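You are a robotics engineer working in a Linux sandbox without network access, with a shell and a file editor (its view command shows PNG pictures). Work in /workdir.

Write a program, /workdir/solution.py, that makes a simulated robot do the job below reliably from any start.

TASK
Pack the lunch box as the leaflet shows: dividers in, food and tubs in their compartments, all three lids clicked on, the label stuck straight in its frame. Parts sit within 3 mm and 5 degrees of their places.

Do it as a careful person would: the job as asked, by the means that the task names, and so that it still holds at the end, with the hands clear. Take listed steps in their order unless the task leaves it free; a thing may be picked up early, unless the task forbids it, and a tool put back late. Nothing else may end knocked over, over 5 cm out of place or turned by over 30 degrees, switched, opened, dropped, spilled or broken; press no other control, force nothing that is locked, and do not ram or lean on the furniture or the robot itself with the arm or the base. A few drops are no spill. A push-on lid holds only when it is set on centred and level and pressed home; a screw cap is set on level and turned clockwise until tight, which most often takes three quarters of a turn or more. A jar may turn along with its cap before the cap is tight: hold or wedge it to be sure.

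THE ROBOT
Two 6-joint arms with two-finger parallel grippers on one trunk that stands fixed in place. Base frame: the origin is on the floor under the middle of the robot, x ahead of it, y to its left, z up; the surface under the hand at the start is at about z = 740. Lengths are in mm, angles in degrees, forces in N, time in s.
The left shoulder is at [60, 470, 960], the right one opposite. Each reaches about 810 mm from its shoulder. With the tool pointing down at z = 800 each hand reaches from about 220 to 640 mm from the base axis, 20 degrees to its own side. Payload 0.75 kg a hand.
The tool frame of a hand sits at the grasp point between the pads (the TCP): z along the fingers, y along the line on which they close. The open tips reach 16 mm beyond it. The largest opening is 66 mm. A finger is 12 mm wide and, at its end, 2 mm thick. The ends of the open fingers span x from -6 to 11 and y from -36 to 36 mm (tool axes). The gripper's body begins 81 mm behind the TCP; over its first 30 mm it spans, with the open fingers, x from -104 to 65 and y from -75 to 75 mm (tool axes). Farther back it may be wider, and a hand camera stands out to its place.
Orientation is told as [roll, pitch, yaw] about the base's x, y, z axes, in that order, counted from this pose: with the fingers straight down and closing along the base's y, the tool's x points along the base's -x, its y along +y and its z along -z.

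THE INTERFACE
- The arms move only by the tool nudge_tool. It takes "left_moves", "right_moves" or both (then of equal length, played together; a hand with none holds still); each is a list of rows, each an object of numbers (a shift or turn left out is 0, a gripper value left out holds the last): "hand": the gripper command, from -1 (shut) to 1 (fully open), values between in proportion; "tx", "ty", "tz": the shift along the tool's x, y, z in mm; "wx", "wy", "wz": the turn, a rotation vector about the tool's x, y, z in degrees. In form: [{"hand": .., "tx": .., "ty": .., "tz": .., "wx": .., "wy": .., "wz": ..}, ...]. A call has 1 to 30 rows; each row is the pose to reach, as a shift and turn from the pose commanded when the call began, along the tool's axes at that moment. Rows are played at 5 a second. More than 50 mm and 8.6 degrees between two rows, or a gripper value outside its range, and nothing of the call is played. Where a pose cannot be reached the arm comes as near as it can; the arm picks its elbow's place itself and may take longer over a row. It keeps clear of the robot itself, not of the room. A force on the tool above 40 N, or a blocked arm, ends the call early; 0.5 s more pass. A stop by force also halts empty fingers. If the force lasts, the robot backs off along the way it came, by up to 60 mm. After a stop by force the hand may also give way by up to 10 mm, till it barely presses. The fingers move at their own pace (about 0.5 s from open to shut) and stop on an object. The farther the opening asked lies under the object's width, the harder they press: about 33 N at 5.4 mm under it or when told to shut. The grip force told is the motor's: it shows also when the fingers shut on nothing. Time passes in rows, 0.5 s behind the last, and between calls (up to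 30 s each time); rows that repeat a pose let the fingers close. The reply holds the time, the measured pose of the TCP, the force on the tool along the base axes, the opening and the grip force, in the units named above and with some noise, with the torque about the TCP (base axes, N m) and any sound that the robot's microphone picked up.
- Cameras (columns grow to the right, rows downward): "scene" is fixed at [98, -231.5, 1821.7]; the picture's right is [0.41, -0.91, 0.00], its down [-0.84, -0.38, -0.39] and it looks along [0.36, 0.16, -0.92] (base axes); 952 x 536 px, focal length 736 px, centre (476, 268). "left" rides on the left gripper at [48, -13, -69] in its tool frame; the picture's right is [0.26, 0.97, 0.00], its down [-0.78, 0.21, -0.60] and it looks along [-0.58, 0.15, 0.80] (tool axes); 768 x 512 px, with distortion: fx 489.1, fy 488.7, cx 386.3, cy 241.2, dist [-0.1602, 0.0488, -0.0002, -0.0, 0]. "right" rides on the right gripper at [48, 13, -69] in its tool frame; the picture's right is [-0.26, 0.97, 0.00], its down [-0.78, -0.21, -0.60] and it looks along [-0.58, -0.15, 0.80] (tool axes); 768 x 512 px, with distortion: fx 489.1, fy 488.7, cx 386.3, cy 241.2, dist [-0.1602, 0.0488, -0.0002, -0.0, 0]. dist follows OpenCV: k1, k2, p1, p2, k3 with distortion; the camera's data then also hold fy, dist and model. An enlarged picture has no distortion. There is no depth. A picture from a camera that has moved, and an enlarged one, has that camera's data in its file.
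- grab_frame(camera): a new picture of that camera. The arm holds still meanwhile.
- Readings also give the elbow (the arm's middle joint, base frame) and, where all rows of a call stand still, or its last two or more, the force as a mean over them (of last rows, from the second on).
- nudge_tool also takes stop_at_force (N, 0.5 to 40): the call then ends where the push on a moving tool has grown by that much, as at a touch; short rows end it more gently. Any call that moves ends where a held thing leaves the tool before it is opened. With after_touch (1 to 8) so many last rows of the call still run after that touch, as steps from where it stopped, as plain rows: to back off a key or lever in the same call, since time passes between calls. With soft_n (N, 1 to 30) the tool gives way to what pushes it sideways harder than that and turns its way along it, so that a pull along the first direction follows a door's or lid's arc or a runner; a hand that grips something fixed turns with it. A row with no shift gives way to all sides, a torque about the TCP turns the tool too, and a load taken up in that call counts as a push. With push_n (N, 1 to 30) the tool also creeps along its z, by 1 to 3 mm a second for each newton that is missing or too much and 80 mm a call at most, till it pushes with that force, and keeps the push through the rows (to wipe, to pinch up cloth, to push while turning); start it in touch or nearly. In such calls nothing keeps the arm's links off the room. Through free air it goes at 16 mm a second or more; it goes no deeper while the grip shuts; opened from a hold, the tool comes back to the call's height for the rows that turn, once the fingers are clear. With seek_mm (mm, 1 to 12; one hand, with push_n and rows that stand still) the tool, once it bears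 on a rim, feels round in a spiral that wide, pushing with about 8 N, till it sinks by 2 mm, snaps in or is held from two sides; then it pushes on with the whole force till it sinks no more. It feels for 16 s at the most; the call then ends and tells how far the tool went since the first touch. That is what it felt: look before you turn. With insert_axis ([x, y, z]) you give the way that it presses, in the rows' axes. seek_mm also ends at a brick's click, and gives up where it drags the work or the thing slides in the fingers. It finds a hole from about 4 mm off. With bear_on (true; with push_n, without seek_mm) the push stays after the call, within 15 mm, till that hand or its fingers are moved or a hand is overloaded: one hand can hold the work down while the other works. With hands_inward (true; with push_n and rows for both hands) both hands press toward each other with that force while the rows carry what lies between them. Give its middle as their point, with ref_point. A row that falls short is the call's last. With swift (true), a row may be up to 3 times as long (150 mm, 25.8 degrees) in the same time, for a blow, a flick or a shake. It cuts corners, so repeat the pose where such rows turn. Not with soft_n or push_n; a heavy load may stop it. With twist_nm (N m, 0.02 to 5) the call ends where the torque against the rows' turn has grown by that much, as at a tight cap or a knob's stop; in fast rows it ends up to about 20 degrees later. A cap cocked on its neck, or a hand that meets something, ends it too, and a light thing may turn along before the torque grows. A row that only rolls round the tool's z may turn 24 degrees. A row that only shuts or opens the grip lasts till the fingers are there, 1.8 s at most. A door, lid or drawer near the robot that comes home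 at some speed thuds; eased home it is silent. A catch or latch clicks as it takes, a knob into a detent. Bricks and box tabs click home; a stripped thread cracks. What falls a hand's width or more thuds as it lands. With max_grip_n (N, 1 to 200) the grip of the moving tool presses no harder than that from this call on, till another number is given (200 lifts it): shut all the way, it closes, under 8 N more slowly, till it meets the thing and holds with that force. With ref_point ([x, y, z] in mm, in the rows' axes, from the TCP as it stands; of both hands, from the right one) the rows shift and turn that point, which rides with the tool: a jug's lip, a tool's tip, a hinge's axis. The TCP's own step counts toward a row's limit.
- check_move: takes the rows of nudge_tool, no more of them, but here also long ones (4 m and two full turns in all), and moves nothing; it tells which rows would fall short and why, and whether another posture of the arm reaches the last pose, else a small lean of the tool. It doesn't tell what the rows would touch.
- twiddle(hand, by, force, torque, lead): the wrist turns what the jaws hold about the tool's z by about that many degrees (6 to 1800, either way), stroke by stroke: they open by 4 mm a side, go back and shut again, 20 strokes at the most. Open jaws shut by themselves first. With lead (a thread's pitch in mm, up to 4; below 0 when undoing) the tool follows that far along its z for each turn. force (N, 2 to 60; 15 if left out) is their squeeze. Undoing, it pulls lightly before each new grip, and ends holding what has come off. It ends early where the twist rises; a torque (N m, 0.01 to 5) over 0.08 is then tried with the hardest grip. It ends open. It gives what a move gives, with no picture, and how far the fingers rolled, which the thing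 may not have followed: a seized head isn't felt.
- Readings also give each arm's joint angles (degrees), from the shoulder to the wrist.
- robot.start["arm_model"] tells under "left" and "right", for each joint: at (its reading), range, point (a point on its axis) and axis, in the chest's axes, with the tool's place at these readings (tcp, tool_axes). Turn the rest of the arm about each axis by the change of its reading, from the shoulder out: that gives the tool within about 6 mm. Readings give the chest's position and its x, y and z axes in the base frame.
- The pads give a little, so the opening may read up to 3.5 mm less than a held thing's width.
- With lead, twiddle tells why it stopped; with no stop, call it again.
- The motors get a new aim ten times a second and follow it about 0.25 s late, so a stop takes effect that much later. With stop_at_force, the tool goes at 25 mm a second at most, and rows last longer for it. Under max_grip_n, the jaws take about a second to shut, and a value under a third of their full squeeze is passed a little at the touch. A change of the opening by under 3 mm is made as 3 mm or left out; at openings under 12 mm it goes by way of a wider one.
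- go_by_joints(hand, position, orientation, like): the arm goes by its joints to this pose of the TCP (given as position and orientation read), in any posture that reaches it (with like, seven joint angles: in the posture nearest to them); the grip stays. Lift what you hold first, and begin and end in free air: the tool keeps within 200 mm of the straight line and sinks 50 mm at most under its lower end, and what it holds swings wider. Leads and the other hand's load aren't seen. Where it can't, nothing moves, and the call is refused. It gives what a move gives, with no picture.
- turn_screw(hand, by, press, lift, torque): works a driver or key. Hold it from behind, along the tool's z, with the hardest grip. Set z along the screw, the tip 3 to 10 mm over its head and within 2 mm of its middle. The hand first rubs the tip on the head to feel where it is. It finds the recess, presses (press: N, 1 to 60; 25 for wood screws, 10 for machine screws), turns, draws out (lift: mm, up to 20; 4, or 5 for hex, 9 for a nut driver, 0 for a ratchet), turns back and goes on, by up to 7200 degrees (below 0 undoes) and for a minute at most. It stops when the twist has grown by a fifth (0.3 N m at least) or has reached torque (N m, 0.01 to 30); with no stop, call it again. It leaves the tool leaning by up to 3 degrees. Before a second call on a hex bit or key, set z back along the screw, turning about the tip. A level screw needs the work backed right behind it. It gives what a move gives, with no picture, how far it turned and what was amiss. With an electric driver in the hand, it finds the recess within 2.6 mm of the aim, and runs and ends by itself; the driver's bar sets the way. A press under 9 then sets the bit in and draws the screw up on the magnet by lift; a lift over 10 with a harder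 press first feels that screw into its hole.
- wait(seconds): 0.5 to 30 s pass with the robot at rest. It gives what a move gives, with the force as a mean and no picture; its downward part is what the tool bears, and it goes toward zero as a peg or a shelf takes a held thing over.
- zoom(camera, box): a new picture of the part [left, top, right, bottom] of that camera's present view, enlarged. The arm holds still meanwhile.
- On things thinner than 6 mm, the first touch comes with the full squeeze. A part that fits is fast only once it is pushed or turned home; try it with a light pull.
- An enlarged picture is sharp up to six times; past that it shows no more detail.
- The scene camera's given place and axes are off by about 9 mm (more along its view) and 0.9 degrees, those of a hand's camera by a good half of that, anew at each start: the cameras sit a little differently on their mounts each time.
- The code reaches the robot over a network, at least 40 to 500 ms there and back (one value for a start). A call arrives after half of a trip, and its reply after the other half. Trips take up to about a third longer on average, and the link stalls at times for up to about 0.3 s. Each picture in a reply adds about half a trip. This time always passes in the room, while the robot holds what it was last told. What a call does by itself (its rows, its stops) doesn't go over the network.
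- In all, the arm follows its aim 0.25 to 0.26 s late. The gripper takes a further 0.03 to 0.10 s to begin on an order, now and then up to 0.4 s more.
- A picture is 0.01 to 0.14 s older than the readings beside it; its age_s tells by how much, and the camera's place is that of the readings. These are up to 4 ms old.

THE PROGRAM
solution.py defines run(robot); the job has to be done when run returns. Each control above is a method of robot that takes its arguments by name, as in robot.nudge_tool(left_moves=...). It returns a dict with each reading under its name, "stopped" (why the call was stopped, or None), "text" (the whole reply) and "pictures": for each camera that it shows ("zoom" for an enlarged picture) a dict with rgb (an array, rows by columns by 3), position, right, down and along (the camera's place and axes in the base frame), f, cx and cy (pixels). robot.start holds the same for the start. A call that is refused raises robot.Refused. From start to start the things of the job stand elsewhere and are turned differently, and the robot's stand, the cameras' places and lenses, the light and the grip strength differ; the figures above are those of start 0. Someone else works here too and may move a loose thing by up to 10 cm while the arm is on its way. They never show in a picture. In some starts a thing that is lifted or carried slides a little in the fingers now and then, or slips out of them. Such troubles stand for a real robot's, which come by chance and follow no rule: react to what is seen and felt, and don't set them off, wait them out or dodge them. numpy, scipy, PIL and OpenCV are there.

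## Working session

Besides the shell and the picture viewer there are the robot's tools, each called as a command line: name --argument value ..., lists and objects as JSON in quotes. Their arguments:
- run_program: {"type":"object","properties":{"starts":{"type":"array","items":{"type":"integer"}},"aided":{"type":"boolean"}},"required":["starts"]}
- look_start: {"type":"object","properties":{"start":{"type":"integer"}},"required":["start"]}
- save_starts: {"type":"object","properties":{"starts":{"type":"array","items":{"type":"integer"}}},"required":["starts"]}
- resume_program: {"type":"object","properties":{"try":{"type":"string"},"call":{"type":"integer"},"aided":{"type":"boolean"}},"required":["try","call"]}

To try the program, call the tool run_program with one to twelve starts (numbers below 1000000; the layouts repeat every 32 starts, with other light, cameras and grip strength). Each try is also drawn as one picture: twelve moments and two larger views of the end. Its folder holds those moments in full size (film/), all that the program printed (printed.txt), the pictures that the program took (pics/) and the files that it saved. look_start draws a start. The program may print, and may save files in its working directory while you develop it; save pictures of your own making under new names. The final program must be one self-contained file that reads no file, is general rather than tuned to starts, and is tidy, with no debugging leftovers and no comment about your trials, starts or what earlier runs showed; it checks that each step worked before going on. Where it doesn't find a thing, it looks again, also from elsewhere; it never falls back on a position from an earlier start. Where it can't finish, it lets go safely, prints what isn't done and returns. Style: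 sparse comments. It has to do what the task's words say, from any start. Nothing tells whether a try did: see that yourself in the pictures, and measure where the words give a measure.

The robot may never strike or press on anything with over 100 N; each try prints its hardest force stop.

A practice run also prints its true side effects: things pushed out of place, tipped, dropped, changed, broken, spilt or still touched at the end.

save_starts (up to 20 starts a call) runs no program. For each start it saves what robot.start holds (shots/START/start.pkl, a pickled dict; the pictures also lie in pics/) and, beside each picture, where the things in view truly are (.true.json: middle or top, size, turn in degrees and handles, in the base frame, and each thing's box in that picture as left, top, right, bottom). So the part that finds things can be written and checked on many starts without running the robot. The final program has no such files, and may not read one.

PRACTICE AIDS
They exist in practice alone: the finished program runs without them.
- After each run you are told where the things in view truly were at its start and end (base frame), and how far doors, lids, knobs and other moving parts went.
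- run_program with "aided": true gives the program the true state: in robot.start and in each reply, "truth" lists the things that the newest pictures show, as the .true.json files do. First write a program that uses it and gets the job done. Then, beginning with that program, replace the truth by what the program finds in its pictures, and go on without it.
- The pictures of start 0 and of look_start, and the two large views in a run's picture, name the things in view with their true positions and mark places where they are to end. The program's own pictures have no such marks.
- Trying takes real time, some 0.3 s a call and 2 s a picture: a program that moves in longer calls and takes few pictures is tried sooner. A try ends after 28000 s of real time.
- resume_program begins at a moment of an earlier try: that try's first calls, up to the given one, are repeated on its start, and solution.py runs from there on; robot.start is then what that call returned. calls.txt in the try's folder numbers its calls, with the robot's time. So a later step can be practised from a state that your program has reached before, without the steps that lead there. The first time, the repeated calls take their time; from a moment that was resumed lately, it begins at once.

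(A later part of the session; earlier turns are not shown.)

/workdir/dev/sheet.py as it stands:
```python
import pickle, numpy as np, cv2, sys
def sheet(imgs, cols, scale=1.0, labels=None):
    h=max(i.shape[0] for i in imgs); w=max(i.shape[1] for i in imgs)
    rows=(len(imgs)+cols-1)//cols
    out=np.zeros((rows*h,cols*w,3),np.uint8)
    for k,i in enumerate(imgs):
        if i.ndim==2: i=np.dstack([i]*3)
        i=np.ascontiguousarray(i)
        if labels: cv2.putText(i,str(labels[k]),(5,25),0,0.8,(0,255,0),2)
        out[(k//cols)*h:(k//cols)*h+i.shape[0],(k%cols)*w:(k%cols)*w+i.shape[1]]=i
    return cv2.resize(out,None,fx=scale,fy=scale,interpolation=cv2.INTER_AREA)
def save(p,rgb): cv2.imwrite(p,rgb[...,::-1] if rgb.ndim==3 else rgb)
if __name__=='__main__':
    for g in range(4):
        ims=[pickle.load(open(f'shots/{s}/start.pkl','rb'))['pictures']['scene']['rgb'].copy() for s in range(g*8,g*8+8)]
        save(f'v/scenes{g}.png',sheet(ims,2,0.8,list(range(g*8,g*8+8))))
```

```bash
cd /workdir && cat src/60_cell.py; cat dev/x_common.py dev/x_div.py dev/x_all.py; cat dev/sum.sh dev/ev.sh
```

```text
# ---------------------------------------------------------------- seeing and moving

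# Where to look first: the middle and half size of a part of the table, counted from the box.
ZONES = [((235, 0), (115, 250), (LONG, SHORT)), ((-40, 365), (150, 195), (CROQUETTE, RIB, BITE, ROLL)),
         ((195, 210), (225, 135), (SAUCE, RADISH, TUB_LID)), ((215, 445), (205, 125), (SAUCE, RADISH, TUB_LID)),
         ((85, -295), (200, 120), (LABEL, BIG_LID))]
CARRY = TABLE + 64
FLOORS = {LONG: 6.0, SHORT: 6.0, CROQUETTE: FLOOR, RIB: FLOOR, BITE: FLOOR, ROLL: FLOOR, LABEL: 75.5}


class Cell:
    """The robot with its calibrated cameras, and what it knows of the things."""

    def __init__(self, robot, things):
        self.robot, self.things = robot, things
        self.right, self.left = self.arms = [Arm(robot, "right"), Arm(robot, "left")]
        self.scene_pose = told_pose(robot.start["pictures"]["scene"])
        self.scene_white = np.ones(3)
        self.wide = self.home = self.tray = None
        self.box = Thing(LUNCH_BOX)
        self.fixtures, self.leaflet = [], []

    def of_kind(self, *kinds):
        return [thing for thing in self.things if thing.kind in kinds]

    def solids(self, *without):
        solids = self.fixtures + [PLATFORM]
        if self.box.kind is CLOSED_BOX:
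            solids += [solid_of(CLOSED_BOX, self.box.pose)]
            solids += [Solid(self.box.pose * Pose([x, 0, CLOSED_BOX.height]), 7, 38, 16) for x in HANDLES]
        elif self.box.pose:
            solids += walls(self.box.pose, *BOX, 3)
        if self.tray:
            solids += walls(self.tray, *TRAY, 5)
        return solids + [solid_of(thing.kind, thing.pose) for thing in self.things if thing.pose and thing not in without]

    def route(self, arm, start, end, points, load):
        """A way by the joints that keeps these points of the tool clear of everything."""
        solids = self.solids(load) + [Solid(standing(0, 0, 0), 2000, 2000, TABLE)]
        if self.box.pose:
            solids.append(solid_of(LUNCH_BOX, self.box.pose))
        needed = clearance([arm.forward(start), arm.forward(end)], points, solids, 22.0).min() - 2
        for lift in (0, 1.5, 3, 5, 8, 12, 18, 26):
            path = arm.arc(start, end, lift)
            between = [(p + q) / 2 for p, q in zip([start] + path, path)]
            if clearance([arm.forward(q) for q in path + between], points, solids).min() >= needed:
                break
        return path

    def aloft(self, arm, q, points, level):
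        """The posture above q in which these points of the tool clear a level, drawn in as far as that takes."""
        pose = arm.forward(q)
        rise = level - pose(points)[:, 2].min()
        if rise < 3:
            return q
        inward = unit((arm.shoulder - pose.p) * [1, 1, 0])
        for back in range(0, 200, 3):
            high = arm.joints(pose.up(rise).shifted(inward * back), q, 2, 1)
            if high is not None:
                return high
        raise Failed("the %s hand can't rise" % arm.side)

    def upright(self, arm, start, via, end):
        """A straight way between two postures, by way of a third if that lies off it."""
        a, b, c = (arm.forward(q) for q in (start, via, end))
        if norm(np.cross(b.p - a.p, unit(c.p - a.p))) < 1:
            return arm.line(c, 95, start)
        return arm.line(b, 95, start) + arm.line(c, 95, via)

    def travel(self, arm, goal, load=None, held=None, gap=None, level=CARRY):
        """Rises, goes by the joints and comes down on a pose or posture; held is the load's pose in tool axes."""
        end = arm.joints(goal, None, 1, 1) if isinstance(goal, Pose) else goal
        if end is None:
            raise OutOfReach(arm)
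        points = hand_points(round(max(arm.gap, arm.width, gap or 0)))
        if load:
            points = np.vstack([points, held(surface(load.kind))])
        (clear, first), (ready, last) = ((self.aloft(arm, q, points, CARRY), self.aloft(arm, q, points, level))
                                         for q in (arm.q, end))
        rise, way = self.upright(arm, arm.q, clear, first), self.route(arm, first, last, points, load)
        far = [q for q in way if norm(arm.forward(q).p - arm.forward(last).p) > 110]
        done = True
        # Rows are relative, so a long way ends well off its aim unless its last part starts from new readings.
        if len(far) > 4 and goal is not end:
            done = arm.track(rise + self.route(arm, first, far[-1], points, load), gap)
            dbg("      way", arm.forward(far[-1]).to(arm.pose))
            rise, way = [], self.route(arm, arm.q, last, points, load)
        descent = self.upright(arm, last, ready, end) if last is not end else []
        if not (done and arm.track(rise + way + descent, gap)) or norm(arm.pose.p - arm.forward(end).p) > 30:
            raise Mishap("the %s hand was stopped on its way" % arm.side)
        dbg("      came", arm.forward(end).to(arm.pose)) if goal is not end else 0

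    def park(self, arm, posture=READY):
        arm.offset = arm.calibrated
        for _ in range(3):
            if np.abs(arm.q - posture).max() < 4:
                return
            try:
                self.travel(arm, posture, level=CARRY + 15)
            except Mishap as mishap:
                dbg("   mishap", mishap)
                continue

    def masked(self, view, own=None):
        for arm in self.arms:
            for part in arm_parts(arm, arm.q)[:4 if arm is own else None]:
                view.hide(part, 5 if own else 4 * view.pixels_per_mm(part[0]))
        if not own:
            dark = cv2.morphologyEx(np.uint8(view.rgb.max(2) < 0.62 * view.brightness), cv2.MORPH_CLOSE, np.ones((11, 11)))
            view.hidden &= cv2.dilate(dark, np.ones((7, 7))) > 0
        return view

    def covering(self, arm, q):
        """The share of the big lid's frame that the arm would hide from the scene camera."""
        frame, covered = self.wide.project(self.box.pose.up(55)(BIG_LID.marks[0, ::12]), self.scene_pose), set()
        for part in arm_parts(arm, q):
            hull = cv2.convexHull(np.float32(self.wide.project(part, self.scene_pose)))
            covered |= {k for k, uv in enumerate(frame) if cv2.pointPolygonTest(hull, tuple(uv), False) > 0}
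        return len(covered) / len(frame)

    def scene(self, centre=None, half=None):
        """The scene camera's view, enlarged round a place if one is given."""
        if centre is not None:
            a, b = np.broadcast_to(half, 2)
            uv = self.wide.project(block((-a, a), (-b, b), (0, 60)) + np.r_[centre[:2], TABLE], self.scene_pose)
            uv = np.clip(uv, 0, self.wide.size)
            if np.ptp(uv, axis=0).min() > 20:
                reply = self.robot.zoom(camera="scene", box=[int(v) for v in np.r_[uv.min(0), uv.max(0)]])
                view = View(reply["pictures"]["zoom"], self.scene_pose, self.scene_white)
                return self.masked(view)
        self.wide = View(self.robot.grab_frame(camera="scene")["pictures"]["scene"], self.scene_pose, self.scene_white)
        return self.masked(self.wide)

    def glance(self, arm):
        picture = arm.picture()
        return self.masked(View(picture, arm.pose * arm.mount, arm.white), arm)

    def trimmed_glance(self, arm, *covers):
        """A glance, after which the arm's offsets suit its present posture by what it sees of the rim and the dividers."""
        view = self.glance(arm)
        blocked, start = view.hidden.copy(), view.pose
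        for points in covers:
            view.hide(points, 10)
        red, grey = (cv2.GaussianBlur(image, (0, 0), 1.0) for image in
                     (vividness(view.rgb, 1, view.brightness) / 0.3, view.grey / (0.08 * view.brightness)))
        marks = [(grey, rim_outline(self.box.pose, start.p))]
        for thing in self.things:
            if thing.slotted:
                edges = silhouette(thing.kind.hull, thing.pose.inv()(start.p), 3.0)
                marks.append((red, placed(thing.pose, edges[:, edges[0, :, 2] > 30])))
            elif thing.box:
                view.hide(thing.pose(thing.kind.hull), 8)
        parts = [(view, image, 0.25, lambda y, outline=outline: placed(start * (arm.forward(arm.q + y) * arm.mount).inv(), outline))
                 for image, outline in marks]
        sigma = np.array([0.12, 0.1, 0.12, 0.25, 0.25, 0.25])
        x, _, hits, in_sight = fit_edges(parts, sigma, (20, 10, 5, 3), slack=2.0)
        dbg("   trim", arm.pose.to(arm.forward(arm.q + x)), hits, in_sight)
        if hits > max(25, 0.25 * in_sight) and norm(x / sigma) < 7:
            arm.offset = arm.offset + x
        view.pose, view.hidden = arm.pose * arm.mount, blocked
        return view

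    def scene_on_box(self, box):
        """Where the scene camera is if the box stands as given, or None."""
        close = self.scene(box.p, 160).ridges(5, box.p, 0.15)
        rim, sigma = placed(box, RIM_LINE), [9, 9, 16, 0.5, 0.5, 0.7]
        close.pose = best_shifts(close, close.grey, rim, 48, 3.0)[0]
        pose, _, hits, in_sight = fit_camera(close, close.grey, rim, 0.01, (12, 6, 3, 2, 2), sigma)
        dbg("   scene", self.scene_pose.to(pose), hits, in_sight)
        return pose if hits > 0.8 * max(in_sight, 200) else None

    def calibrate(self):
        for arm in self.arms:
            self.park(arm, ASIDE)
        for _ in range(4):
            box = find_box(self.scene())
            before = box and self.scene_on_box(box)
            if not before:
                continue
            self.scene_white = table_tint(self.wide, box)
            self.box.put(box)
            calibration, agreed = Calibration(self.arms, box), True
            for arm in self.arms:
                agreed = calibration.run(arm) and agreed
                self.park(arm, ASIDE)
            dbg("calibration", calibration.x, np.linalg.norm(calibration.errors(calibration.x), axis=1), calibration.apply(calibration.x), [a.play for a in self.arms])
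            after = self.scene_on_box(box)
            rim = box(RIM[0])
            if agreed and after and np.abs((before.inv()(rim) - after.inv()(rim))[:, :2]).max() < 1.5:
                self.box.put(calibration.box)
                self.home = calibration.box.p
                self.scene_pose = calibration.box * box.inv() * after
                return
        raise Failed("the cameras couldn't be calibrated on the box")

    def taken(self, kind, pose, by):
        """Whether another thing is known to stand there."""
        others = [thing for thing in self.things
                  if thing.pose and thing is not by and not thing.slotted and abs(thing.pose.p[2] - pose.p[2]) < 15]
        return any(Solid(thing.pose, *thing.kind.half, 100, thing.kind.corner).distance(pose.p + 20 * UP)
                   < max(10, kind.half[1] / 3) for thing in others)

    def sight(self, view, thing, candidates):
        """The first of a search's candidates that is free and fits the thing's outline, or None."""
        for score, pose in candidates[:8]:
            pose = score > 0.22 and not self.taken(thing.look, pose, thing) and thing.look.traced(view, pose)
            if pose:
                return pose
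        return None

    def resight(self, view, thing, reach, turn):
        """Corrects the pose of a thing that stands about where it did. Returns whether it is seen."""
        pose = self.sight(view, thing, search(view, thing.look, thing.pose.p, reach, thing.pose.p[2], thing.pose.yaw, turn, True))
        if pose:
            thing.put(Pose(pose.p, thing.pose.R) if thing.kind.round or not turn else pose, thing.box)
        return bool(pose)

    def resight_box(self, view, reach, turn, enough=0.78):
        """The same for the box, which is known by thin bright lines and more likely than not stands where it did."""
        kind, before = self.box.kind, self.box.pose
        view = view.ridges(5, before.p, 0.15 * (kind is LUNCH_BOX))
        guesses = [before] + [pose for _, pose in search(view, kind, before.p, reach, TABLE, before.yaw, turn)[:3]]
        fits = [fit_pose(kind, guess, [view], reach=2.5) for guess in guesses]
        pose, fitting, visible = max(fits, key=lambda fit: fit[1] * (fit[2] > 0.2) - norm(fit[0].p - before.p) / (20 * reach))
        dbg("      sight box", pose.p, "%.1f score 1 fit %.2f vis %.2f" % (pose.yaw, fitting, visible), truth_of("cream"))
        if fitting > 0.78 and visible > 0.2:
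            self.box.put(standing(*pose.p[:2], TABLE, pose.yaw))
        return fitting > enough and visible > 0.2

    def box_view(self):
        return self.scene(self.box.pose.p, 105 + 35 * np.abs(self.box.pose.R[:2, 0]))

    def track_box(self):
        """A close view of the box; finds it anew if it has been moved."""
        for attempt in range(4):
            view = self.box_view()
            if self.resight_box(view, 12, 4):
                return view
            for arm in self.arms * (attempt == 1):
                self.park(arm, ASIDE)
            self.resight_box(self.scene(self.box.pose.p, 260), 130, 50)
        raise Failed("the box isn't to be found")

    def floor_at(self, p):
        for pose, half in ((self.box.pose, BOX), (self.tray, TRAY)):
            if pose and (np.abs(pose.inv()(p))[:2] < half[:2]).all():
                return TABLE + FLOOR
        return TABLE

    def seek(self, view, thing, centre, half):
        """Looks for a lost thing in a view. Returns whether it is found."""
        kind, yaw = thing.kind, thing.last.yaw if thing.last else -90
        floor = TABLE + FLOORS.get(kind, 0.0) * (kind in (LONG, SHORT, LABEL))
        if kind is BIG_LID and norm(centre[:2] - self.box.pose.p[:2]) < 130:
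            floor = TABLE + BOX[2] - 2.5
        pose = self.sight(view, thing, search(view, kind, centre, half, floor, yaw))
        if not pose:
            return False
        sight = pose(UP * kind.level) - view.pose.p
        pose = pose.shifted(sight * (max(floor, self.floor_at(pose.p)) - floor) / sight[2])
        inside = (np.abs(self.box.pose.inv()(pose.p))[:2] < BOX[:2]).all()
        thing.put(pose, self.box if inside else None)
        return True

    def find(self, thing):
        """Looks round where a thing was last seen and where its kind is laid out, then with the arms elsewhere."""
        areas = [(thing.last.p, np.array([130, 130]))] if thing.last else []
        areas += [(self.home[:2] + shift, np.add(half, 60)) for shift, half, kinds in ZONES if thing.kind in kinds]
        for posture in (READY, ASIDE):
            for arm in self.arms:
                self.park(arm, posture)
            for centre, half in areas:
                if self.seek(self.scene(centre, half + thing.kind.half[0]), thing, centre, half):
                    return
        raise Failed("the %s isn't to be found" % thing.kind.name)

    def update(self, thing):
        """Makes sure of where a loose thing and its neighbours stand."""
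        centre = thing.pose.p
        view = self.scene(centre, 130)
        for other in self.things:
            if other.pose and not other.box and norm((other.pose.p - centre)[:2]) < 110:
                if view.shows(other.pose(other.kind.hull)).mean() > 0.9 and not self.resight(view, other, 6, 4):
                    other.lose()
        for other in self.things:
            if not other.pose:
                self.find(other)

    def survey(self):
        for shift, half, kinds in ZONES:
            centre, half = self.home[:2] + shift, np.array(half, float)
            view = self.scene(centre, half + 25)
            for kind in kinds:
                missing = [thing for thing in self.of_kind(kind) if not thing.pose]
                candidates = missing and search(view, kind, centre, half, TABLE + FLOORS.get(kind, 0.0), -90,
                                                30 if isinstance(kind, Divider) else 90)
                for thing in missing:
                    thing.put(self.sight(view, thing, candidates))
        self.furnish()

    def furnish(self):
        """Places the tray, the rack, the leaflet and the dispenser by the things that they hold."""
        food = [thing.pose.p[:2] for thing in self.of_kind(CROQUETTE, RIB, BITE, ROLL) if thing.pose]
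        if len(food) > 4:
            centre, size, angle = cv2.minAreaRect(np.float32(food))
            self.tray = standing(*centre, TABLE, angle + 90 * (size[0] < size[1]))
        dividers = [thing.pose for thing in self.of_kind(LONG, SHORT) if thing.pose]
        if dividers:
            middle = np.mean([pose.p for pose in dividers], 0)
            self.fixtures.append(Solid(standing(*middle[:2], TABLE, dividers[0].yaw), 72, 50, 17))
            back = max(pose.p[0] for pose in dividers) + 60
            self.leaflet = [Solid(Pose([back, middle[1], TABLE], ry(15)) * Pose([50, 0, 0]), 50, 270, 320)]
        label = self.of_kind(LABEL)[0]
        if label.pose:
            if label.pose.R[0, 1] < 0:
                label.put(label.pose * Pose(R=rz(180)))
            self.fixtures.append(Solid(label.pose * Pose([0, 53, TABLE - label.pose.p[2]]), 59, 55, 75))


def surface(kind):
    """Points on a thing's surface."""
    if len(kind.hull) > 8:
        return kind.hull[::2]
    return block(*(np.linspace(-h, h, int(h / 8) + 2) for h in kind.half), (0, kind.height))


def boot(robot):
    c = restored()
    if c:
        for a in c.arms:
            a.read(robot.start)
            if not hasattr(a, 'calibrated'): a.calibrated = a.offset
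        for t in c.things + [c.box]:
            t.tries = 0
            for k, v in vars(Thing(LUNCH_BOX)).items():
                if not hasattr(t, k): setattr(t, k, v)
    else:
        c = Job(robot, leaflet()); c.calibrate(); dbg('box', c.box.pose.p, c.box.pose.yaw, truth_of('cream lunch'), [a.white for a in c.arms], c.scene_white)
        c.survey()
        for t in c.things:
            if not t.pose: dbg(t.kind.name, 'MISSING')
        for a in c.arms: c.park(a)
    return c


_take = Packer.take
def _bad(self, thing, plan):
    held = _take(self, thing, plan)
    rng = np.random.default_rng(int(abs(self.box.pose.p[0]) * 100))
    yaw = rng.choice([-1, 0, 1]) * np.degrees(4.0 / 2 / thing.kind.half[0])
    dbg('   inject', yaw)
    grip = held.inv()(PAD)
    return held * Pose(grip, rz(yaw)) * Pose(-grip)
Packer.take = _bad
def run(robot):
    c = boot(robot)
    try:
        c.pack(c.things[:3]); print('DONE')
    except (Failed, robot.Refused) as reason:
        print('FAILED', reason); _tb.print_exc(file=_sys.stdout); c.let_go()


def run(robot):
    c = boot(robot)
    try:
        contents = [t for t in c.things if t.kind not in (TUB_LID, BIG_LID, LABEL)]
        if c.box.kind is LUNCH_BOX:
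            c.pack(contents)
            for tub in c.of_kind(RADISH, SAUCE): c.cap(tub, contents)
            c.close()
        c.stick()
        print('DONE')
    except (Failed, robot.Refused) as reason:
        print('FAILED', reason); _tb.print_exc(file=_sys.stdout); c.let_go()
#!/bin/bash
# sum.sh RUN : troubles of each start
for d in /workdir/runs/$(printf %03d $1)_*; do echo "== $(basename $d)"; grep -E "mishap|FAILED|DONE|<call.*(stopped|reach)|refused|Error|MISSING|^real" $d/dev.txt | cut -c1-${2:-130}; done
#!/bin/bash
# ev.sh run first last [drop] : the log between two calls without routine lines
awk -v a=$2 -v b=$3 '{ if (match($0,/^\[[0-9]+\]/)) n=substr($0,2,RLENGTH-2)+0; if (n>=a && n<=b) print }' /workdir/runs/$1/dev.txt | grep -v -E "${4:-sight|traced|lies| way | came }" | cut -c1-${5:-190}
```

```bash
cd /workdir && grep -h -E "pivoted|inject" runs/047_*/dev.txt | cut -c1-200 | head -70; cat src/80_lids.py
```

```text
[75]    inject 0.0
[79]    pivoted 1.3 fit 0.92 vis 0.11 [([342.0, -215.0, 765.0], -88.0, 0)] [ 0.52  0.24  0.71 -0.24 -0.   -0.63]
[108]    inject 1.3481359885431135
[112]    pivoted -2.2 fit 0.92 vis 0.15 [([342.0, -172.0, 849.0], 180.0, 1)] [-1.41  0.75 -0.67  0.09 -0.   -1.05]
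[136]    inject -1.3481359885431135
[139]    pivoted -0.7 fit 1.00 vis 0.22 [([347.0, -254.0, 847.0], -178.0, 1)] [-0.62  0.73 -0.35 -0.03 -0.    1.61]
[75]    inject 0.958925180135269
[79]    pivoted -0.5 fit 0.99 vis 0.35 [([303.0, -119.0, 849.0], -102.0, 1)] [-0.3   0.82 -2.55 -0.07  0.   -0.99]
[106]    inject 0.0
[110]    pivoted -1.0 fit 1.00 vis 0.15 [([312.0, -82.0, 847.0], -12.0, 0)] [-0.65  0.03  0.67 -0.28  0.   -0.06]
[135]    inject 0.0
[139]    pivoted 2.3 fit 1.00 vis 0.15 [([291.0, -158.0, 847.0], -12.0, 1)] [ 1.28  0.25  1.14 -0.02 -0.   -0.49]
[76]    inject 0.0
[80]    pivoted -0.2 fit 1.00 vis 0.27 [([371.0, -242.0, 849.0], 6.0, 0)] [ 1.26 -0.17  1.64 -0.02 -0.   -0.07]
[108]    inject 1.3481359885431135
[112]    pivoted -0.5 fit 0.94 vis 0.23 [([330.0, -246.0, 847.0], -86.0, 1)] [ 0.63  0.8   1.13  0.18 -0.   -1.42]
[133]    pivoted -5.5 fit 0.89 vis 0.20 [([306.0, -243.0, 847.0], -91.0, 5)] [ 0.4   0.79  0.88  0.07 -0.   -1.39]
[151]    pivoted 2.2 fit 0.98 vis 0.16 [([306.0, -234.0, 841.0], -93.0, 5)] [ 0.67  0.89  0.59  0.41 -0.01 -1.28]
[165]    pivoted 3.8 fit 0.98 vis 0.16 [([307.0, -231.0, 842.0], -94.0, 5)] [ 1.07  0.65 -0.07  0.19 -0.   -1.17]
[79]    inject -0.958925180135269
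[82]    pivoted -0.9 fit 0.96 vis 0.36 [([383.0, -83.0, 848.0], -91.0, 1)] [-1.72  1.04 -2.7  -0.   -0.    0.65]
[108]    inject 0.0
[112]    pivoted 1.0 fit 0.90 vis 0.16 [([386.0, -39.0, 846.0], 179.0, 1)] [-0.98  0.36  0.24  0.01 -0.   -0.37]
[141]    inject -1.3481359885431135
[145]    pivoted 2.8 fit 0.93 vis 0.13 [([382.0, -116.0, 846.0], 180.0, 1)] [-0.45 -0.04 -0.44 -0.3  -0.01  0.46]
[76]    inject 0.958925180135269
[80]    pivoted -0.3 fit 1.00 vis 0.31 [([365.0, -117.0, 844.0], -91.0, 1)] [-0.63  0.81  0.03  0.13 -0.   -1.01]
[100]    pivoted 7.7 fit 0.96 vis 0.32 [([367.0, -105.0, 842.0], -91.0, 7)] [-1.15  0.91 -0.03 -0.26  0.   -1.32]
[127]    inject 0.0
[131]    pivoted 4.5 fit 0.86 vis 0.21 [([370.0, -59.0, 846.0], -180.0, 1)] [ 3.26  0.35  1.16  0.22 -0.   -1.02]
[152]    pivoted -1.6 fit 0.93 vis 0.21 [([367.0, -59.0, 847.0], 179.0, 4)] [ 2.21  0.98  1.88  0.39  0.   -1.57]
[170]    pivoted 1.7 fit 0.82 vis 0.22 [([359.0, -56.0, 846.0], -180.0, 4)] [ 1.62  0.67  0.15 -0.13 -0.   -1.62]
[187]    pivoted 2.2 fit 0.87 vis 0.18 [([354.0, -49.0, 849.0], -177.0, 5)] [ 1.56  0.4   0.29 -0.18 -0.   -1.46]
[207]    pivoted 1.9 fit 0.92 vis 0.18 [([345.0, -47.0, 847.0], -176.0, 5)] [ 1.48  0.57 -0.23 -0.2  -0.   -1.52]
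[228]    pivoted -1.7 fit 0.96 vis 0.17 [([336.0, -43.0, 849.0], -172.0, 5)] [ 3.2   0.1   2.92  0.21  0.   -1.04]
[80]    inject 0.0
[84]    pivoted 0.1 fit 0.98 vis 0.32 [([363.0, -167.0, 765.0], -86.0, 0)] [-1.37 -0.42 -0.49 -0.09  0.   -0.07]
[108]    inject 1.3481359885431135
[112]    pivoted 0.7 fit 1.00 vis 0.18 [([359.0, -124.0, 847.0], 3.0, 0)] [-1.95  0.42  0.98 -0.05  0.   -1.39]
[140]    inject 1.3481359885431135
[144]    pivoted -0.2 fit 0.97 vis 0.21 [([359.0, -203.0, 848.0], -178.0, 1)] [-0.12  0.78  0.25 -0.    0.   -1.39]
[162]    pivoted -2.8 fit 1.00 vis 0.20 [([358.0, -205.0, 845.0], -178.0, 1)] [-0.27  0.77  1.85 -0.01  0.   -1.24]


# ---------------------------------------------------------------- lids and label

TIP = np.array([2.5, 0.0, 16.2])
# The label bends at its thirds; it is pinched this deep at its near end.
FOLD, DEPTH = 70 / 3, 10.5
# How far it draws back as it is let go.
SLACK = 0.5


def pinch(turn, flip):
    """The tool's pose about the label's near fold."""
    R = rz(90 + turn) @ np.array([[0.0, 0, 1], [1, 0, 0], [0, 1, 0]]) @ rz(flip)
    return Pose([0, DEPTH - FOLD, 0], R) * Pose(-TIP)


def peeling(label, grip, slope):
    """The opening, and the tool's poses: before the label, round its end, bending that up, gripping it, and lifted."""
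    tangent, fold = np.tan(np.radians(slope)), label * Pose([0, FOLD - 35, 0], rx(-slope))
    depth = 8.5 + 4.5 * tangent
    gap = depth * tangent + 10.5
    around = fold * Pose(rx(slope) @ [0, -FOLD, 0] + [0, FOLD + depth - DEPTH, gap / 2 - 4.5]) * grip
    rise = 4.5 * np.hypot(1, tangent) + FOLD * np.sin(max(0, np.radians(slope) - np.arcsin(min(1, gap / 2 / FOLD))))
    return gap, around * Pose([0, 0, -22]), around, around.up(rise), fold * grip, (fold * grip).up(22)


def laying(frame, grip, steep, slope):
    """The tool's pose at which the label's far edge lies on its line and its far third has this slope.

    Below zero that third lies flat and the middle one comes down too.
    """
    far, middle = max(slope, 0), max((steep + 1.9 * slope) / 2.9, 2)
    return frame * Pose([0, 35, 0] + (rx(-far) + rx(-middle)) @ [0, -FOLD, 0], rx(-steep)) * grip


def level(pose, z):
    return standing(*pose.p[:2], z, pose.yaw)


class Job(Packer):
    def fingertips(self, point):
        """The arm and the tool's pose that best put the shut fingers on a point from above."""
        options = []
        for arm, pitch in itertools.product(self.arms, (0, 10, 20, 30)):
            tool = Pose(point, rz(bearing(point - arm.shoulder)) @ ry(-pitch) @ DOWNWARD) * Pose(-TIP)
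            found = reach_cost(arm, tool, 40)
            if found:
                options.append((found[0] + pitch / 4, len(options), arm, tool))
        if not options:
            raise Failed("no hand reaches the place to press")
        return min(options)[2:]

    def poise(self, point):
        arm, tool = self.fingertips(point)
        for _ in range(3):
            try:
                self.travel(arm, tool.up(22), gap=0, level=CARRY + 15)
                arm.go(tool.up(7), speed=40)
                arm.settle(tool.up(7), 1.0, TIP, 1.5, 1.5)
                return arm, tool
            except Mishap as mishap:
                dbg("   mishap", mishap)
                self.park(arm)
        raise Failed("the %s hand doesn't get to where it has to press" % arm.side)

    def snaps(self):
        return sum(arm.snaps for arm in self.arms)

    def press(self, point, most):
        """Presses harder and harder on a point until something snaps."""
        arm, tool = self.poise(point)
        q, snaps = arm.joints(tool, arm.q, 0.5, 0.0), arm.snaps
        for force in range(0, most + 1, 5):
            start, end = arm.command, arm.pressing(q, TIP, force)
            done = arm.send([start + (end - start) * part for part in (0.4, 0.8, 1.0)])
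            dbg("      press", force, tool.to(arm.pose), arm.force)
            if arm.snaps > snaps or not done:
                break
        arm.send([arm.pressing(q, TIP, 0)] * done + [q])
        arm.go(tool.up(20), speed=50)
        self.park(arm)

    def clicked_on(self, lid):
        """Sets a lid on and presses it. Returns whether it was heard to snap."""
        snaps = self.snaps()
        self.fetch(lid)
        view = self.track_box() if lid.kind is TUB_LID else self.scene(lid.pose.p, 140)
        seen = self.resight(view, lid, 10, 4)
        dbg("   lid lies", seen, lid.place.to(lid.seat), true_seat(lid))
        if lid.miss()[0] < (5 if lid.kind is TUB_LID else 20):
            self.press(lid.pose(UP * lid.kind.height), 15 if self.snaps() > snaps else 50)
        return self.snaps() > snaps

    def cap(self, tub, contents):
        """Clicks a round lid on a tub; from then on the two are one thing."""
        lid = self.of_kind(TUB_LID)[0]
        for _ in range(5):
            lid.place = tub.seat.up(25.5)
            if self.clicked_on(lid):
                self.things.remove(lid)
                tub.kind, tub.seat = CAPPED_TUB, level(lid.seat, FLOOR)
                tub.limit, tub.placings = 1.6, 0
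                self.inspect()
                return self.pack(contents)
            self.fetch(lid, aside=True)
            self.inspect()
            self.pack(contents)
        raise Failed("the lid doesn't click on the %s" % tub.kind.name)

    def close(self):
        """Clicks the big lid on; from then on the box is known by the lid's frame."""
        lid = self.of_kind(BIG_LID)[0]
        for _ in range(5):
            if self.clicked_on(lid):
                yaw = self.box.pose.yaw
                self.things = self.of_kind(LABEL)
                self.box.kind = CLOSED_BOX
                self.box.put(standing(*lid.pose.p[:2], TABLE, yaw + wrap(lid.pose.yaw - yaw, 180)))
                return
            lid.put(lid.pose.up(TABLE + BOX[2] - 2.5 - lid.pose.p[2]), self.box)
        raise Failed("the big lid doesn't click on")

    def frame(self):
        return self.box.pose.up(CLOSED_BOX.height)

    def label_plan(self, label):
        """The arm, its grip, and how steep the label's end is as it is taken and as it is laid."""
        solids = self.solids(label) + [Solid(standing(0, 0, 0), 2000, 2000, TABLE)]

        def cost(arm, tools, gap):
            joints = [arm.joints(tool, None, 10, 6) for tool in tools]
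            span = min(norm(tool([0, 0, -arm.hand]) - arm.shoulder) for tool in tools)
            if any(q is None for q in joints) or span < 220 or np.ptp(joints, axis=0).max() > 70:
                return np.inf
            points = hand_points(round(gap))
            room = clearance(tools, points[points[:, 2] < -25], solids).min()
            bend = min(abs(q[4]) for q in joints)
            if room < 6 or bend < 11:
                return np.inf
            return max(0, 18 - room) ** 2 / 12 + max(0, 22 - bend) ** 2 / 15 + max(0, 235 - span) / 5 + (joints[0][5] / 150) ** 4

        options = []
        for arm, turn, flip in itertools.product(self.arms, (0, -12, 12, -24, 24), (180, 0)):
            grip = pinch(turn, flip)
            takes = [(cost(arm, poses, gap) + ((slope - 25) / 14) ** 2, slope) for slope in range(15, 56, 5)
                     for gap, *poses in [peeling(label.pose, grip, slope)]]
            lays = [(cost(arm, [laying(self.frame(), grip, steep, slope) for slope in (steep, -90)], 8)
                     + ((steep - 55 - flip / 30) / 14) ** 2, steep) for steep in range(55, 86, 5)]
            options.append((min(takes)[0] + min(lays)[0] + (turn / 12) ** 2, len(options), arm, grip, min(takes)[1], min(lays)[1]))
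        dbg("label plan", min(options)[:2], min(options)[4:])
        if min(options)[0] == np.inf:
            raise Failed("the label can't be brought to its frame")
        return min(options)[2:]

    def peel(self, label, arm, grip, slope):
        gap, before = peeling(label.pose, grip, slope)[:2]
        self.travel(arm, before, gap=gap, level=CARRY + 30)
        pose, fitting, visible = fit_pose(LABEL, label.pose, [self.glance(arm)], [4, 4, 3, 0.5, 0.5, 2], 9.0)
        dbg("   label", label.pose.to(pose), "fit %.2f vis %.2f" % (fitting, visible), truth_of("label"))
        if fitting < 0.6 or visible < 0.25:
            raise Mishap("the label isn't where it was")
        _, before, around, bending, gripping, lifted = peeling(pose, grip, slope)
        arm.go(before, around * Pose([0, 0, -7]), speed=30)
        arm.settle(around * Pose([0, 0, -7]), 1.5, TIP, 1.5, 1.5)
        arm.go(around, bending, gripping, speed=25, free=False)
        dbg("   pinch", gripping.to(arm.pose), arm.width, self.glance(arm) and truth_of("label"))
        arm.set_gap(0, slack=False)
        dbg("   pinched", gripping.to(arm.pose), arm.width, self.glance(arm) and truth_of("label"))
        arm.go(lifted, speed=20, free=False)

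    def frame_seen(self, views, frame, reach=0):
        """The frame's pose by its thin lines in these views, or None."""
        lines, top = [view.ridges(6, frame.p) for view in views], Pose(UP * CLOSED_BOX.height)
        box = frame * top.inv()
        if reach:
            box = (search(lines[0], CLOSED_BOX, box.p, reach, box.p[2], box.yaw, 3, True) + [(0, box)])[0][1]
        # One edge of a line is easily taken for the other, so the fit starts from either side too.
        fits = [fit_pose(CLOSED_BOX, guess, lines, [2, 2, 1, 0.02, 0.02, 2], 2.5, guess * top)
                for guess in (box * Pose([x, 0, 0]) for x in (0, -2.5, 2.5))]
        box, fitting, visible = max(fits, key=lambda fit: fit[1] - 0.015 * norm(fit[0].p - box.p))
        dbg("      frame", (frame.inv() * box * top).p, "%.1f fit %.2f vis %.2f" % ((frame.inv() * box).yaw, fitting, visible))
        return box * top if fitting > 0.5 and visible > 0.2 else None

    def label_miss(self, view, frame, slope):
        """Where the label would come to lie, in the frame's axes, by its red band."""
        edge = Pose([0, BAND.half[1], 0])
        tilted = Pose(R=rx(-slope)) * edge.inv()
        band = frame * Pose([0, 35, 0]) * tilted
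        for _, pose in search(view, BAND, band.p, 18, band.p[2], band.yaw, 12)[:2]:
            line = frame * level(frame.inv() * pose * edge, 0)
            band, fitting, visible = fit_pose(BAND, line * tilted, [view], [4, 4, 0.4, 5 if slope else 1, 1, 5], 4.0, line)
            miss = level(frame.inv() * band * edge, 0) * Pose([0, -35, 0])
            dbg("      band", miss.p, "%.1f tilt %.0f fit %.2f vis %.2f" % (miss.yaw, band.tilt, fitting, visible), truth_of("label"), truth_of("cream"))
            if fitting > 0.6 and visible > 0.4:
                return miss
        raise Mishap("the label isn't seen over its frame")

    def steer(self, arm, grip, steep, overview, frame, creep):
        """Steers the label while only its far edge touches. Returns the frame to aim at and the true grip."""
        aim, slope = frame, steep - 40
        arm.go(laying(aim, grip, steep, steep), speed=25)
        for step in range(8):
            tool = laying(aim, grip, steep, slope)
            arm.go(tool, speed=25)
            arm.settle(tool, 0.7 if step else 2.0, TIP, 1.2, 0.8)
            view = self.glance(arm)
            frame = self.frame_seen([overview, view], frame) or frame
            miss = self.label_miss(view, frame, slope).shifted([0, creep, 0])
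            # What the label is off along its length comes of how deep it is gripped.
            aim = level(arm.pose * tool.inv() * aim, frame.p[2]) * miss.inv()
            deeper = np.array([0, (frame.inv() * aim).p[1], 0])
            aim, grip = aim * Pose(-deeper), grip.shifted(deeper)
            if slope < 18 and norm(miss.p) < 1.1 and abs(miss.yaw) < 1.7:
                break
            slope = 14
        return aim, grip

    def lay(self, label, arm, grip, steep):
        """Lowers the label into its frame and lets go if it lies right; else peels it off again."""
        creep = 0.0
        for landing in range(4):
            self.travel(arm, laying(self.frame(), grip, steep, steep).up(12), label,
                        (Pose([0, FOLD - 35, 0]) * grip).inv(), level=CARRY + 30 * (landing == 0))
            # From lower down the frame's sides are out of sight, so this view stays in use.
            overview = self.glance(arm)
            frame = self.frame_seen([overview], self.frame(), 12)
            if not frame:
                raise Mishap("the frame isn't where it was")
            aim, grip = self.steer(arm, grip, steep, overview, frame, creep)
            tools = [laying(aim, grip, steep, slope) for slope in (steep, 14, 6, 0, -12, -90)]
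            arm.go(*tools[2:], speed=15, free=False)
            view = self.glance(arm)
            miss = self.label_miss(view, self.frame_seen([overview, view], frame) or frame, 0).shifted([0, -SLACK, 0])
            if max(norm(miss.p) / 3, abs(miss.yaw) / 5) < 0.62 + 0.1 * landing:
                break
            creep += 0.7 * miss.p[1]
            arm.go(*tools[-2::-1], speed=15, free=False)
        else:
            raise Mishap("the label doesn't come to lie straight")
        arm.set_gap(8, slack=False)
        away = tools[-1].shifted(aim.R @ [0, -9, 0]) * Pose([0, 0, -12])
        arm.go(away, away.up(25), speed=20)
        label.put(self.frame(), self.box)

    def rub_down(self):
        spots = [self.frame()([x, y, 0]) for y in (FOLD, 0, -FOLD) for x in (-12, 12)]
        arm, first = self.poise(spots[0])
        commands = []
        for spot in spots:
            tool = first.shifted(spot - spots[0])
            above, q = (arm.joints(tool.up(height), arm.q, 0.5, 0.0) for height in (8, 0))
            commands += [above] * 2 + [arm.pressing(q, TIP, force) for force in (0, 6, 10, 10, 10, 0)] + [above]
        arm.send(commands)
        arm.go(tool.up(25), speed=50)
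        self.park(arm)

    def stick(self):
        label, peeled = self.of_kind(LABEL)[0], False
        for _ in range(4):
            checkpoint(self)
            try:
                self.track_box()
                peeled = peeled and not self.resight(self.scene(label.pose.p, 90), label, 8, 4)
                if not peeled:
                    self.update(label)
                    arm, grip, slope, steep = self.label_plan(label)
                    self.peel(label, arm, grip, slope)
                    peeled = True
                self.lay(label, arm, grip, steep)
                break
            except Mishap as mishap:
                dbg("   mishap", mishap)
                self.park(self.right)
                self.park(self.left)
        else:
            raise Failed("the label isn't on the lid")
        self.rub_down()
        view = self.track_box()
        miss = self.label_miss(view, self.frame_seen([view], self.frame()) or self.frame(), 0)
        if norm(miss.p) > 3 or abs(miss.yaw) > 5:
            raise Failed("the label doesn't lie straight in its frame")

    def undone(self):
        return [thing.kind.name for thing in self.things
                if thing.kind in (TUB_LID, BIG_LID, LABEL) or thing.miss()[0] > 3 or thing.miss()[1] > 5]

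    def let_go(self):
        """Sets down whatever a hand still holds and takes the hands away."""
        for arm in self.arms:
            try:
                if arm.gap == 0 and arm.width > 0.8:
                    arm.go(arm.pose.up(TABLE + 8 - arm.pose(TIP)[2]), speed=25, free=False, stop_at_force=8)
                    arm.set_gap(min(OPENING, arm.width + 12))
                self.park(arm)
            except (Failed, self.robot.Refused):
                continue

    def run(self):
        contents = [thing for thing in self.things if thing.kind not in (TUB_LID, BIG_LID, LABEL)]
        self.calibrate()
        self.survey()
        for arm in self.arms:
            self.park(arm)
        self.pack(contents)
        for tub in self.of_kind(RADISH, SAUCE):
            self.cap(tub, contents)
        self.close()
        self.stick()


def leaflet():
    """The things in the order of packing. X runs along the box to the right, Y to the back."""
    return [Thing(LONG), Thing(SHORT, -40, yaw=90), Thing(SHORT, 40, yaw=90),
            Thing(CROQUETTE, -80, 43), Thing(RIB, 0, 43),
            Thing(BITE, 61, 61.5), Thing(BITE, 100, 61.5), Thing(BITE, 80.5, 25),
            Thing(ROLL, -80, -63), Thing(ROLL, -80, -23),
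            Thing(RADISH, 0, -43), Thing(SAUCE, 80, -43), Thing(TUB_LID), Thing(TUB_LID),
            Thing(BIG_LID, z=BOX[2] - SKIRT), Thing(LABEL)]


def run(robot):
    job = Job(robot, leaflet())
    try:
        job.run()
        print("The lunch box is packed, closed and labelled.")
    except Exception as reason:
        print("Not finished: %s. Still to do: %s." % (reason, ", ".join(job.undone())))
        job.let_go()
```

```bash
cd /workdir && cat dev/t_slot.py; cat dev/wrap.py | head -120; cat dev/lib.py | head -60; ls runs/047_start21 | head -20
```

```text
import sys,glob,re,numpy as np,os
np.set_printoptions(precision=1,suppress=True,linewidth=200)
def vec(s): return np.array(re.search(r'\[([^\]]*)\]',s)[1].split(),float)
for run in sys.argv[1:]:
  for d in sorted(glob.glob('/workdir/runs/%03d_*'%int(run))):
    L=open(d+'/dev.txt').read().split('\n'); yaw=0
    for i,l in enumerate(L):
        m=re.search(r'sight box \[.*?\] (\S+) ',l)
        if m: yaw=float(m[1])
        m=re.search(r'\] (long|short) divider (\w+) boxed cost (\S+) lean (\d+)',l)
        if m: cur=m
        if ' slot ' in l and ' slot ' not in L[i-1]:
            a=np.radians(yaw+90*(cur[1]=='short')); R=np.array([[np.cos(a),np.sin(a)],[-np.sin(a),np.cos(a)]])
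            out=[];j=i
            while re.search(r' slot | lower | release ',L[j]):
                v=vec(L[j].split(']',1)[1]); out.append('%4.1f %4.1f %4.1f'%(*(R@v[:2]),v[2])); j+=1
            bad='mishap' in L[j] or 'stopped' in L[j] or 'stopped' in L[j-2]
            print(os.path.basename(d)[1:].replace('start',''),cur[1][0],cur[4],' | '.join(out[:5]),'JAM'*bad)


import pickle as _pickle, sys as _sys, traceback as _tb, time as _time, io as _io, base64 as _b64, zlib as _zlib
np.set_printoptions(precision=2, suppress=True, linewidth=220)
_R = [None]
def dbg(*a):
    print('[%d]' % getattr(_R[0], 'n', 0), *a)
def truth_of(word, near=None):
    ts = [t for t in (getattr(_R[0], 'truth', None) or []) if word in t['name']]
    if near is not None: ts = sorted(ts, key=lambda t: norm(np.array(t['centre'][:2]) - near[:2]))[:1]
    return [(t['centre'], t['yaw'], t['tilt']) for t in ts]
class _P(_pickle.Pickler):
    def persistent_id(s, o):
        if o is _R[0]: return 'robot'
        if isinstance(o, (type, Kind)):
            for k, v in list(globals().items()):
                if v is o and not k.startswith('_'): return 'g:' + k
        if isinstance(o, np.ndarray) and o.size > 20000: return 'z:' + repr(o.shape)
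        if isinstance(o, dict) and 'pictures' in o: return 'reply'
class _U(_pickle.Unpickler):
    def persistent_load(s, i):
        return _R[0] if i == 'robot' else _R[0].start if i == 'reply' else globals()[i[2:]] if i[0] == 'g' else np.zeros(eval(i[2:]), np.uint8)
def checkpoint(state):
    with open('cp_%d.pkl' % _R[0].n, 'wb') as f: _P(f).dump(state)
    print('== checkpoint', _R[0].n, 't', getattr(_R[0], 't', 0))
def restored():
    s = globals().get('_STATE')
    if s: _R[0].n = _CALL
    return s and _U(_io.BytesIO(_zlib.decompress(_b64.b64decode(s)))).load()
class _Log:
    def __init__(s, robot):
        s._r = robot; s.start = robot.start; s.Refused = robot.Refused; s.n = 0; s.truth = robot.start.get('truth'); s.t = 0
        s._f = open('log.pkl', 'wb'); s._put('start', {}, robot.start)
    def _put(s, name, kw, r):
        r = dict(r); r['pictures'] = {c: {k: v for k, v in p.items() if k != 'rgb'} for c, p in r.get('pictures', {}).items()}
        _pickle.dump((name, kw, r), s._f); s._f.flush()
    def __getattr__(s, name):
        def call(**kw):
            try: r = getattr(s._r, name)(**kw)
            except s.Refused as e: print('   <refused>', name, e, kw if name[0] == 'g' else ''); raise
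            s._put(name, kw, r); s.n += 1; s.t = r.get('time_s', s.t)
            if r.get('pictures') and 'truth' in r: s.truth = r['truth']
            if r.get('stopped') or r.get('heard') or 'out of reach' in r['text']:
                print('   <call %d t=%s>' % (s.n, r.get('time_s')), r.get('stopped'), [l for l in r['text'].split('\n') if 'heard' in l or 'out of reach' in l])
            return r
        return call
_glance, _scene = Cell.glance, Cell.scene
def _keep(v):
    with open('views.pkl', 'ab') as f: _pickle.dump((_R[0].n, v.pose.p, v.pose.R, np.packbits(v.hidden), v.white), f)
    return v
Cell.glance = lambda s, *a: _keep(_glance(s, *a))
Cell.scene = lambda s, *a: _keep(_scene(s, *a))
_run = run
def run(robot):
    out = _sys.stdout; _sys.stdout = open('dev.txt', 'w', buffering=1); t0 = _time.time()
    try:
        _R[0] = _Log(robot); _run(_R[0])
    except Exception:
        _tb.print_exc(file=_sys.stdout); print(_tb.format_exc()[-300:], file=out)
    finally:
        print('real %.0f s, cpu %.0f s, sim %s' % (_time.time() - t0, _time.process_time(), _R[0].t)); _sys.stdout = out
def true_seat(thing):
    b = truth_of('cream lunch'); word = {'rice roll': 'roll', 'tub lid': 'round tub', 'closed tub': ' tub lid'}.get(thing.kind.name, thing.kind.name); t = truth_of(word, thing.pose.p)
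    if not b or not t: return ''
    box = standing(*b[0][0][:2], TABLE, b[0][1] + round(wrap(thing.box.pose.yaw - b[0][1]) / 180) * 180)
    box = standing(*box.p, box.yaw + 0.5 * np.clip(wrap(thing.box.pose.yaw - box.yaw), -0.5, 0.5))
    return 'true', (box.inv()(t[0][0]) - thing.place.p - UP * thing.kind.height / 2).round(1), round(wrap(t[0][1] - box.yaw - thing.place.yaw, 180)), t[0][2]
Solid.bevel = 0.0
import sys, glob, pickle, os, json
sys.path.insert(0,'/workdir/dev')
exec(''.join(open(f).read() for f in sorted(glob.glob('/workdir/src/*.py'))), globals())
from sheet import sheet, save
np.set_printoptions(precision=2, suppress=True, linewidth=200)
def start(s): return pickle.load(open(f'/workdir/shots/{s}/start.pkl','rb'))
def truth(s):
    seen={}
    for c in ('scene','left','right'):
        for t in json.load(open(f'/workdir/shots/{s}/pics/000_{c}.true.json'))['things']: seen[(t['name'],tuple(t['centre']))]=t
    return list(seen.values())
def rundir(n):
    return sorted(glob.glob(f'/workdir/runs/{int(n):03d}_*'))[0] if str(n).isdigit() else sorted(glob.glob(f'/workdir/runs/{n}*'))[0]
def load(n):
    d=rundir(n); f=open(d+'/log.pkl','rb'); L=[]
    while True:
        try: L.append(pickle.load(f))
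        except EOFError: break
    files=sorted(glob.glob(d+'/pics/*.png'),key=lambda s:int(os.path.basename(s).split('_')[0])); by={}
    for x in files: by.setdefault(x.split('_')[-1][:-4],[]).append(x)
    for name,kw,r in L:
        for c,p in r['pictures'].items(): p['file']=by[c].pop(0)
    return L
def rgb(p):
    p=dict(p); p['rgb']=cv2.imread(p['file'])[...,::-1].copy(); return p
class Done(BaseException): pass
class Replay:
    class Refused(Exception): pass
    def __init__(s,n):
        s.L=load(n); s.n=0; s.start=s.get(0)
    def get(s,i):
        r=dict(s.L[i][2]); r['pictures']={c:rgb(p) for c,p in r['pictures'].items()}; return r
    def __getattr__(s,name):
        def call(**kw):
            s.n+=1
            if s.n>=len(s.L) or s.L[s.n][0]!=name: raise Done(f'diverged at {s.n} {name}')
            return s.get(s.n)
        return call
class Still:
    def __init__(s,st): s.start=st
def draw(view,P,col=(0,255,0),im=None,r=1):
    im=np.clip(view.rgb,0,255).astype(np.uint8) if im is None else im
    for u in view.project(np.reshape(P,(-1,3))):
        if np.abs(u).max()<5000: cv2.circle(im,tuple(np.round(u*16).astype(int).tolist()),int(16*r),col,-1,cv2.LINE_AA,4)
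    return im

def true_scene(s):
    st=start(s); p=st['pictures']['scene']; v=View(p,told_pose(p))
    ts=[t for t in json.load(open(f'/workdir/shots/{s}/pics/000_scene.true.json'))['things'] if 'box' in t and max(t['size'])<75]
    X=np.array([t['centre'] for t in ts]); uv=np.array([[(t['box'][0]+t['box'][2])/2,(t['box'][1]+t['box'][3])/2] for t in ts])
    x=solve(lambda y:(v.project(X,v.pose.nudged(y))-uv).ravel()/0.6,np.zeros(6),[9,9,12,1,1,1],scale=2.0,rounds=8)[0]
    return v.pose.nudged(x)

def dbg(*a): print(*a)
def checkpoint(s): pass
def truth_of(*a): return ''
def pic(n,call):
    f=glob.glob(rundir(n)+'/pics/%03d_*.png'%call)[0]; p=json.load(open(f[:-3]+'json')) if os.path.exists(f[:-3]+'json') else {}
    return f
def views(n):
calls.txt
cp_65.pkl
cp_96.pkl
dev.txt
film
film.png
log.pkl
pics
printed.txt
solution.py
views.pkl
```

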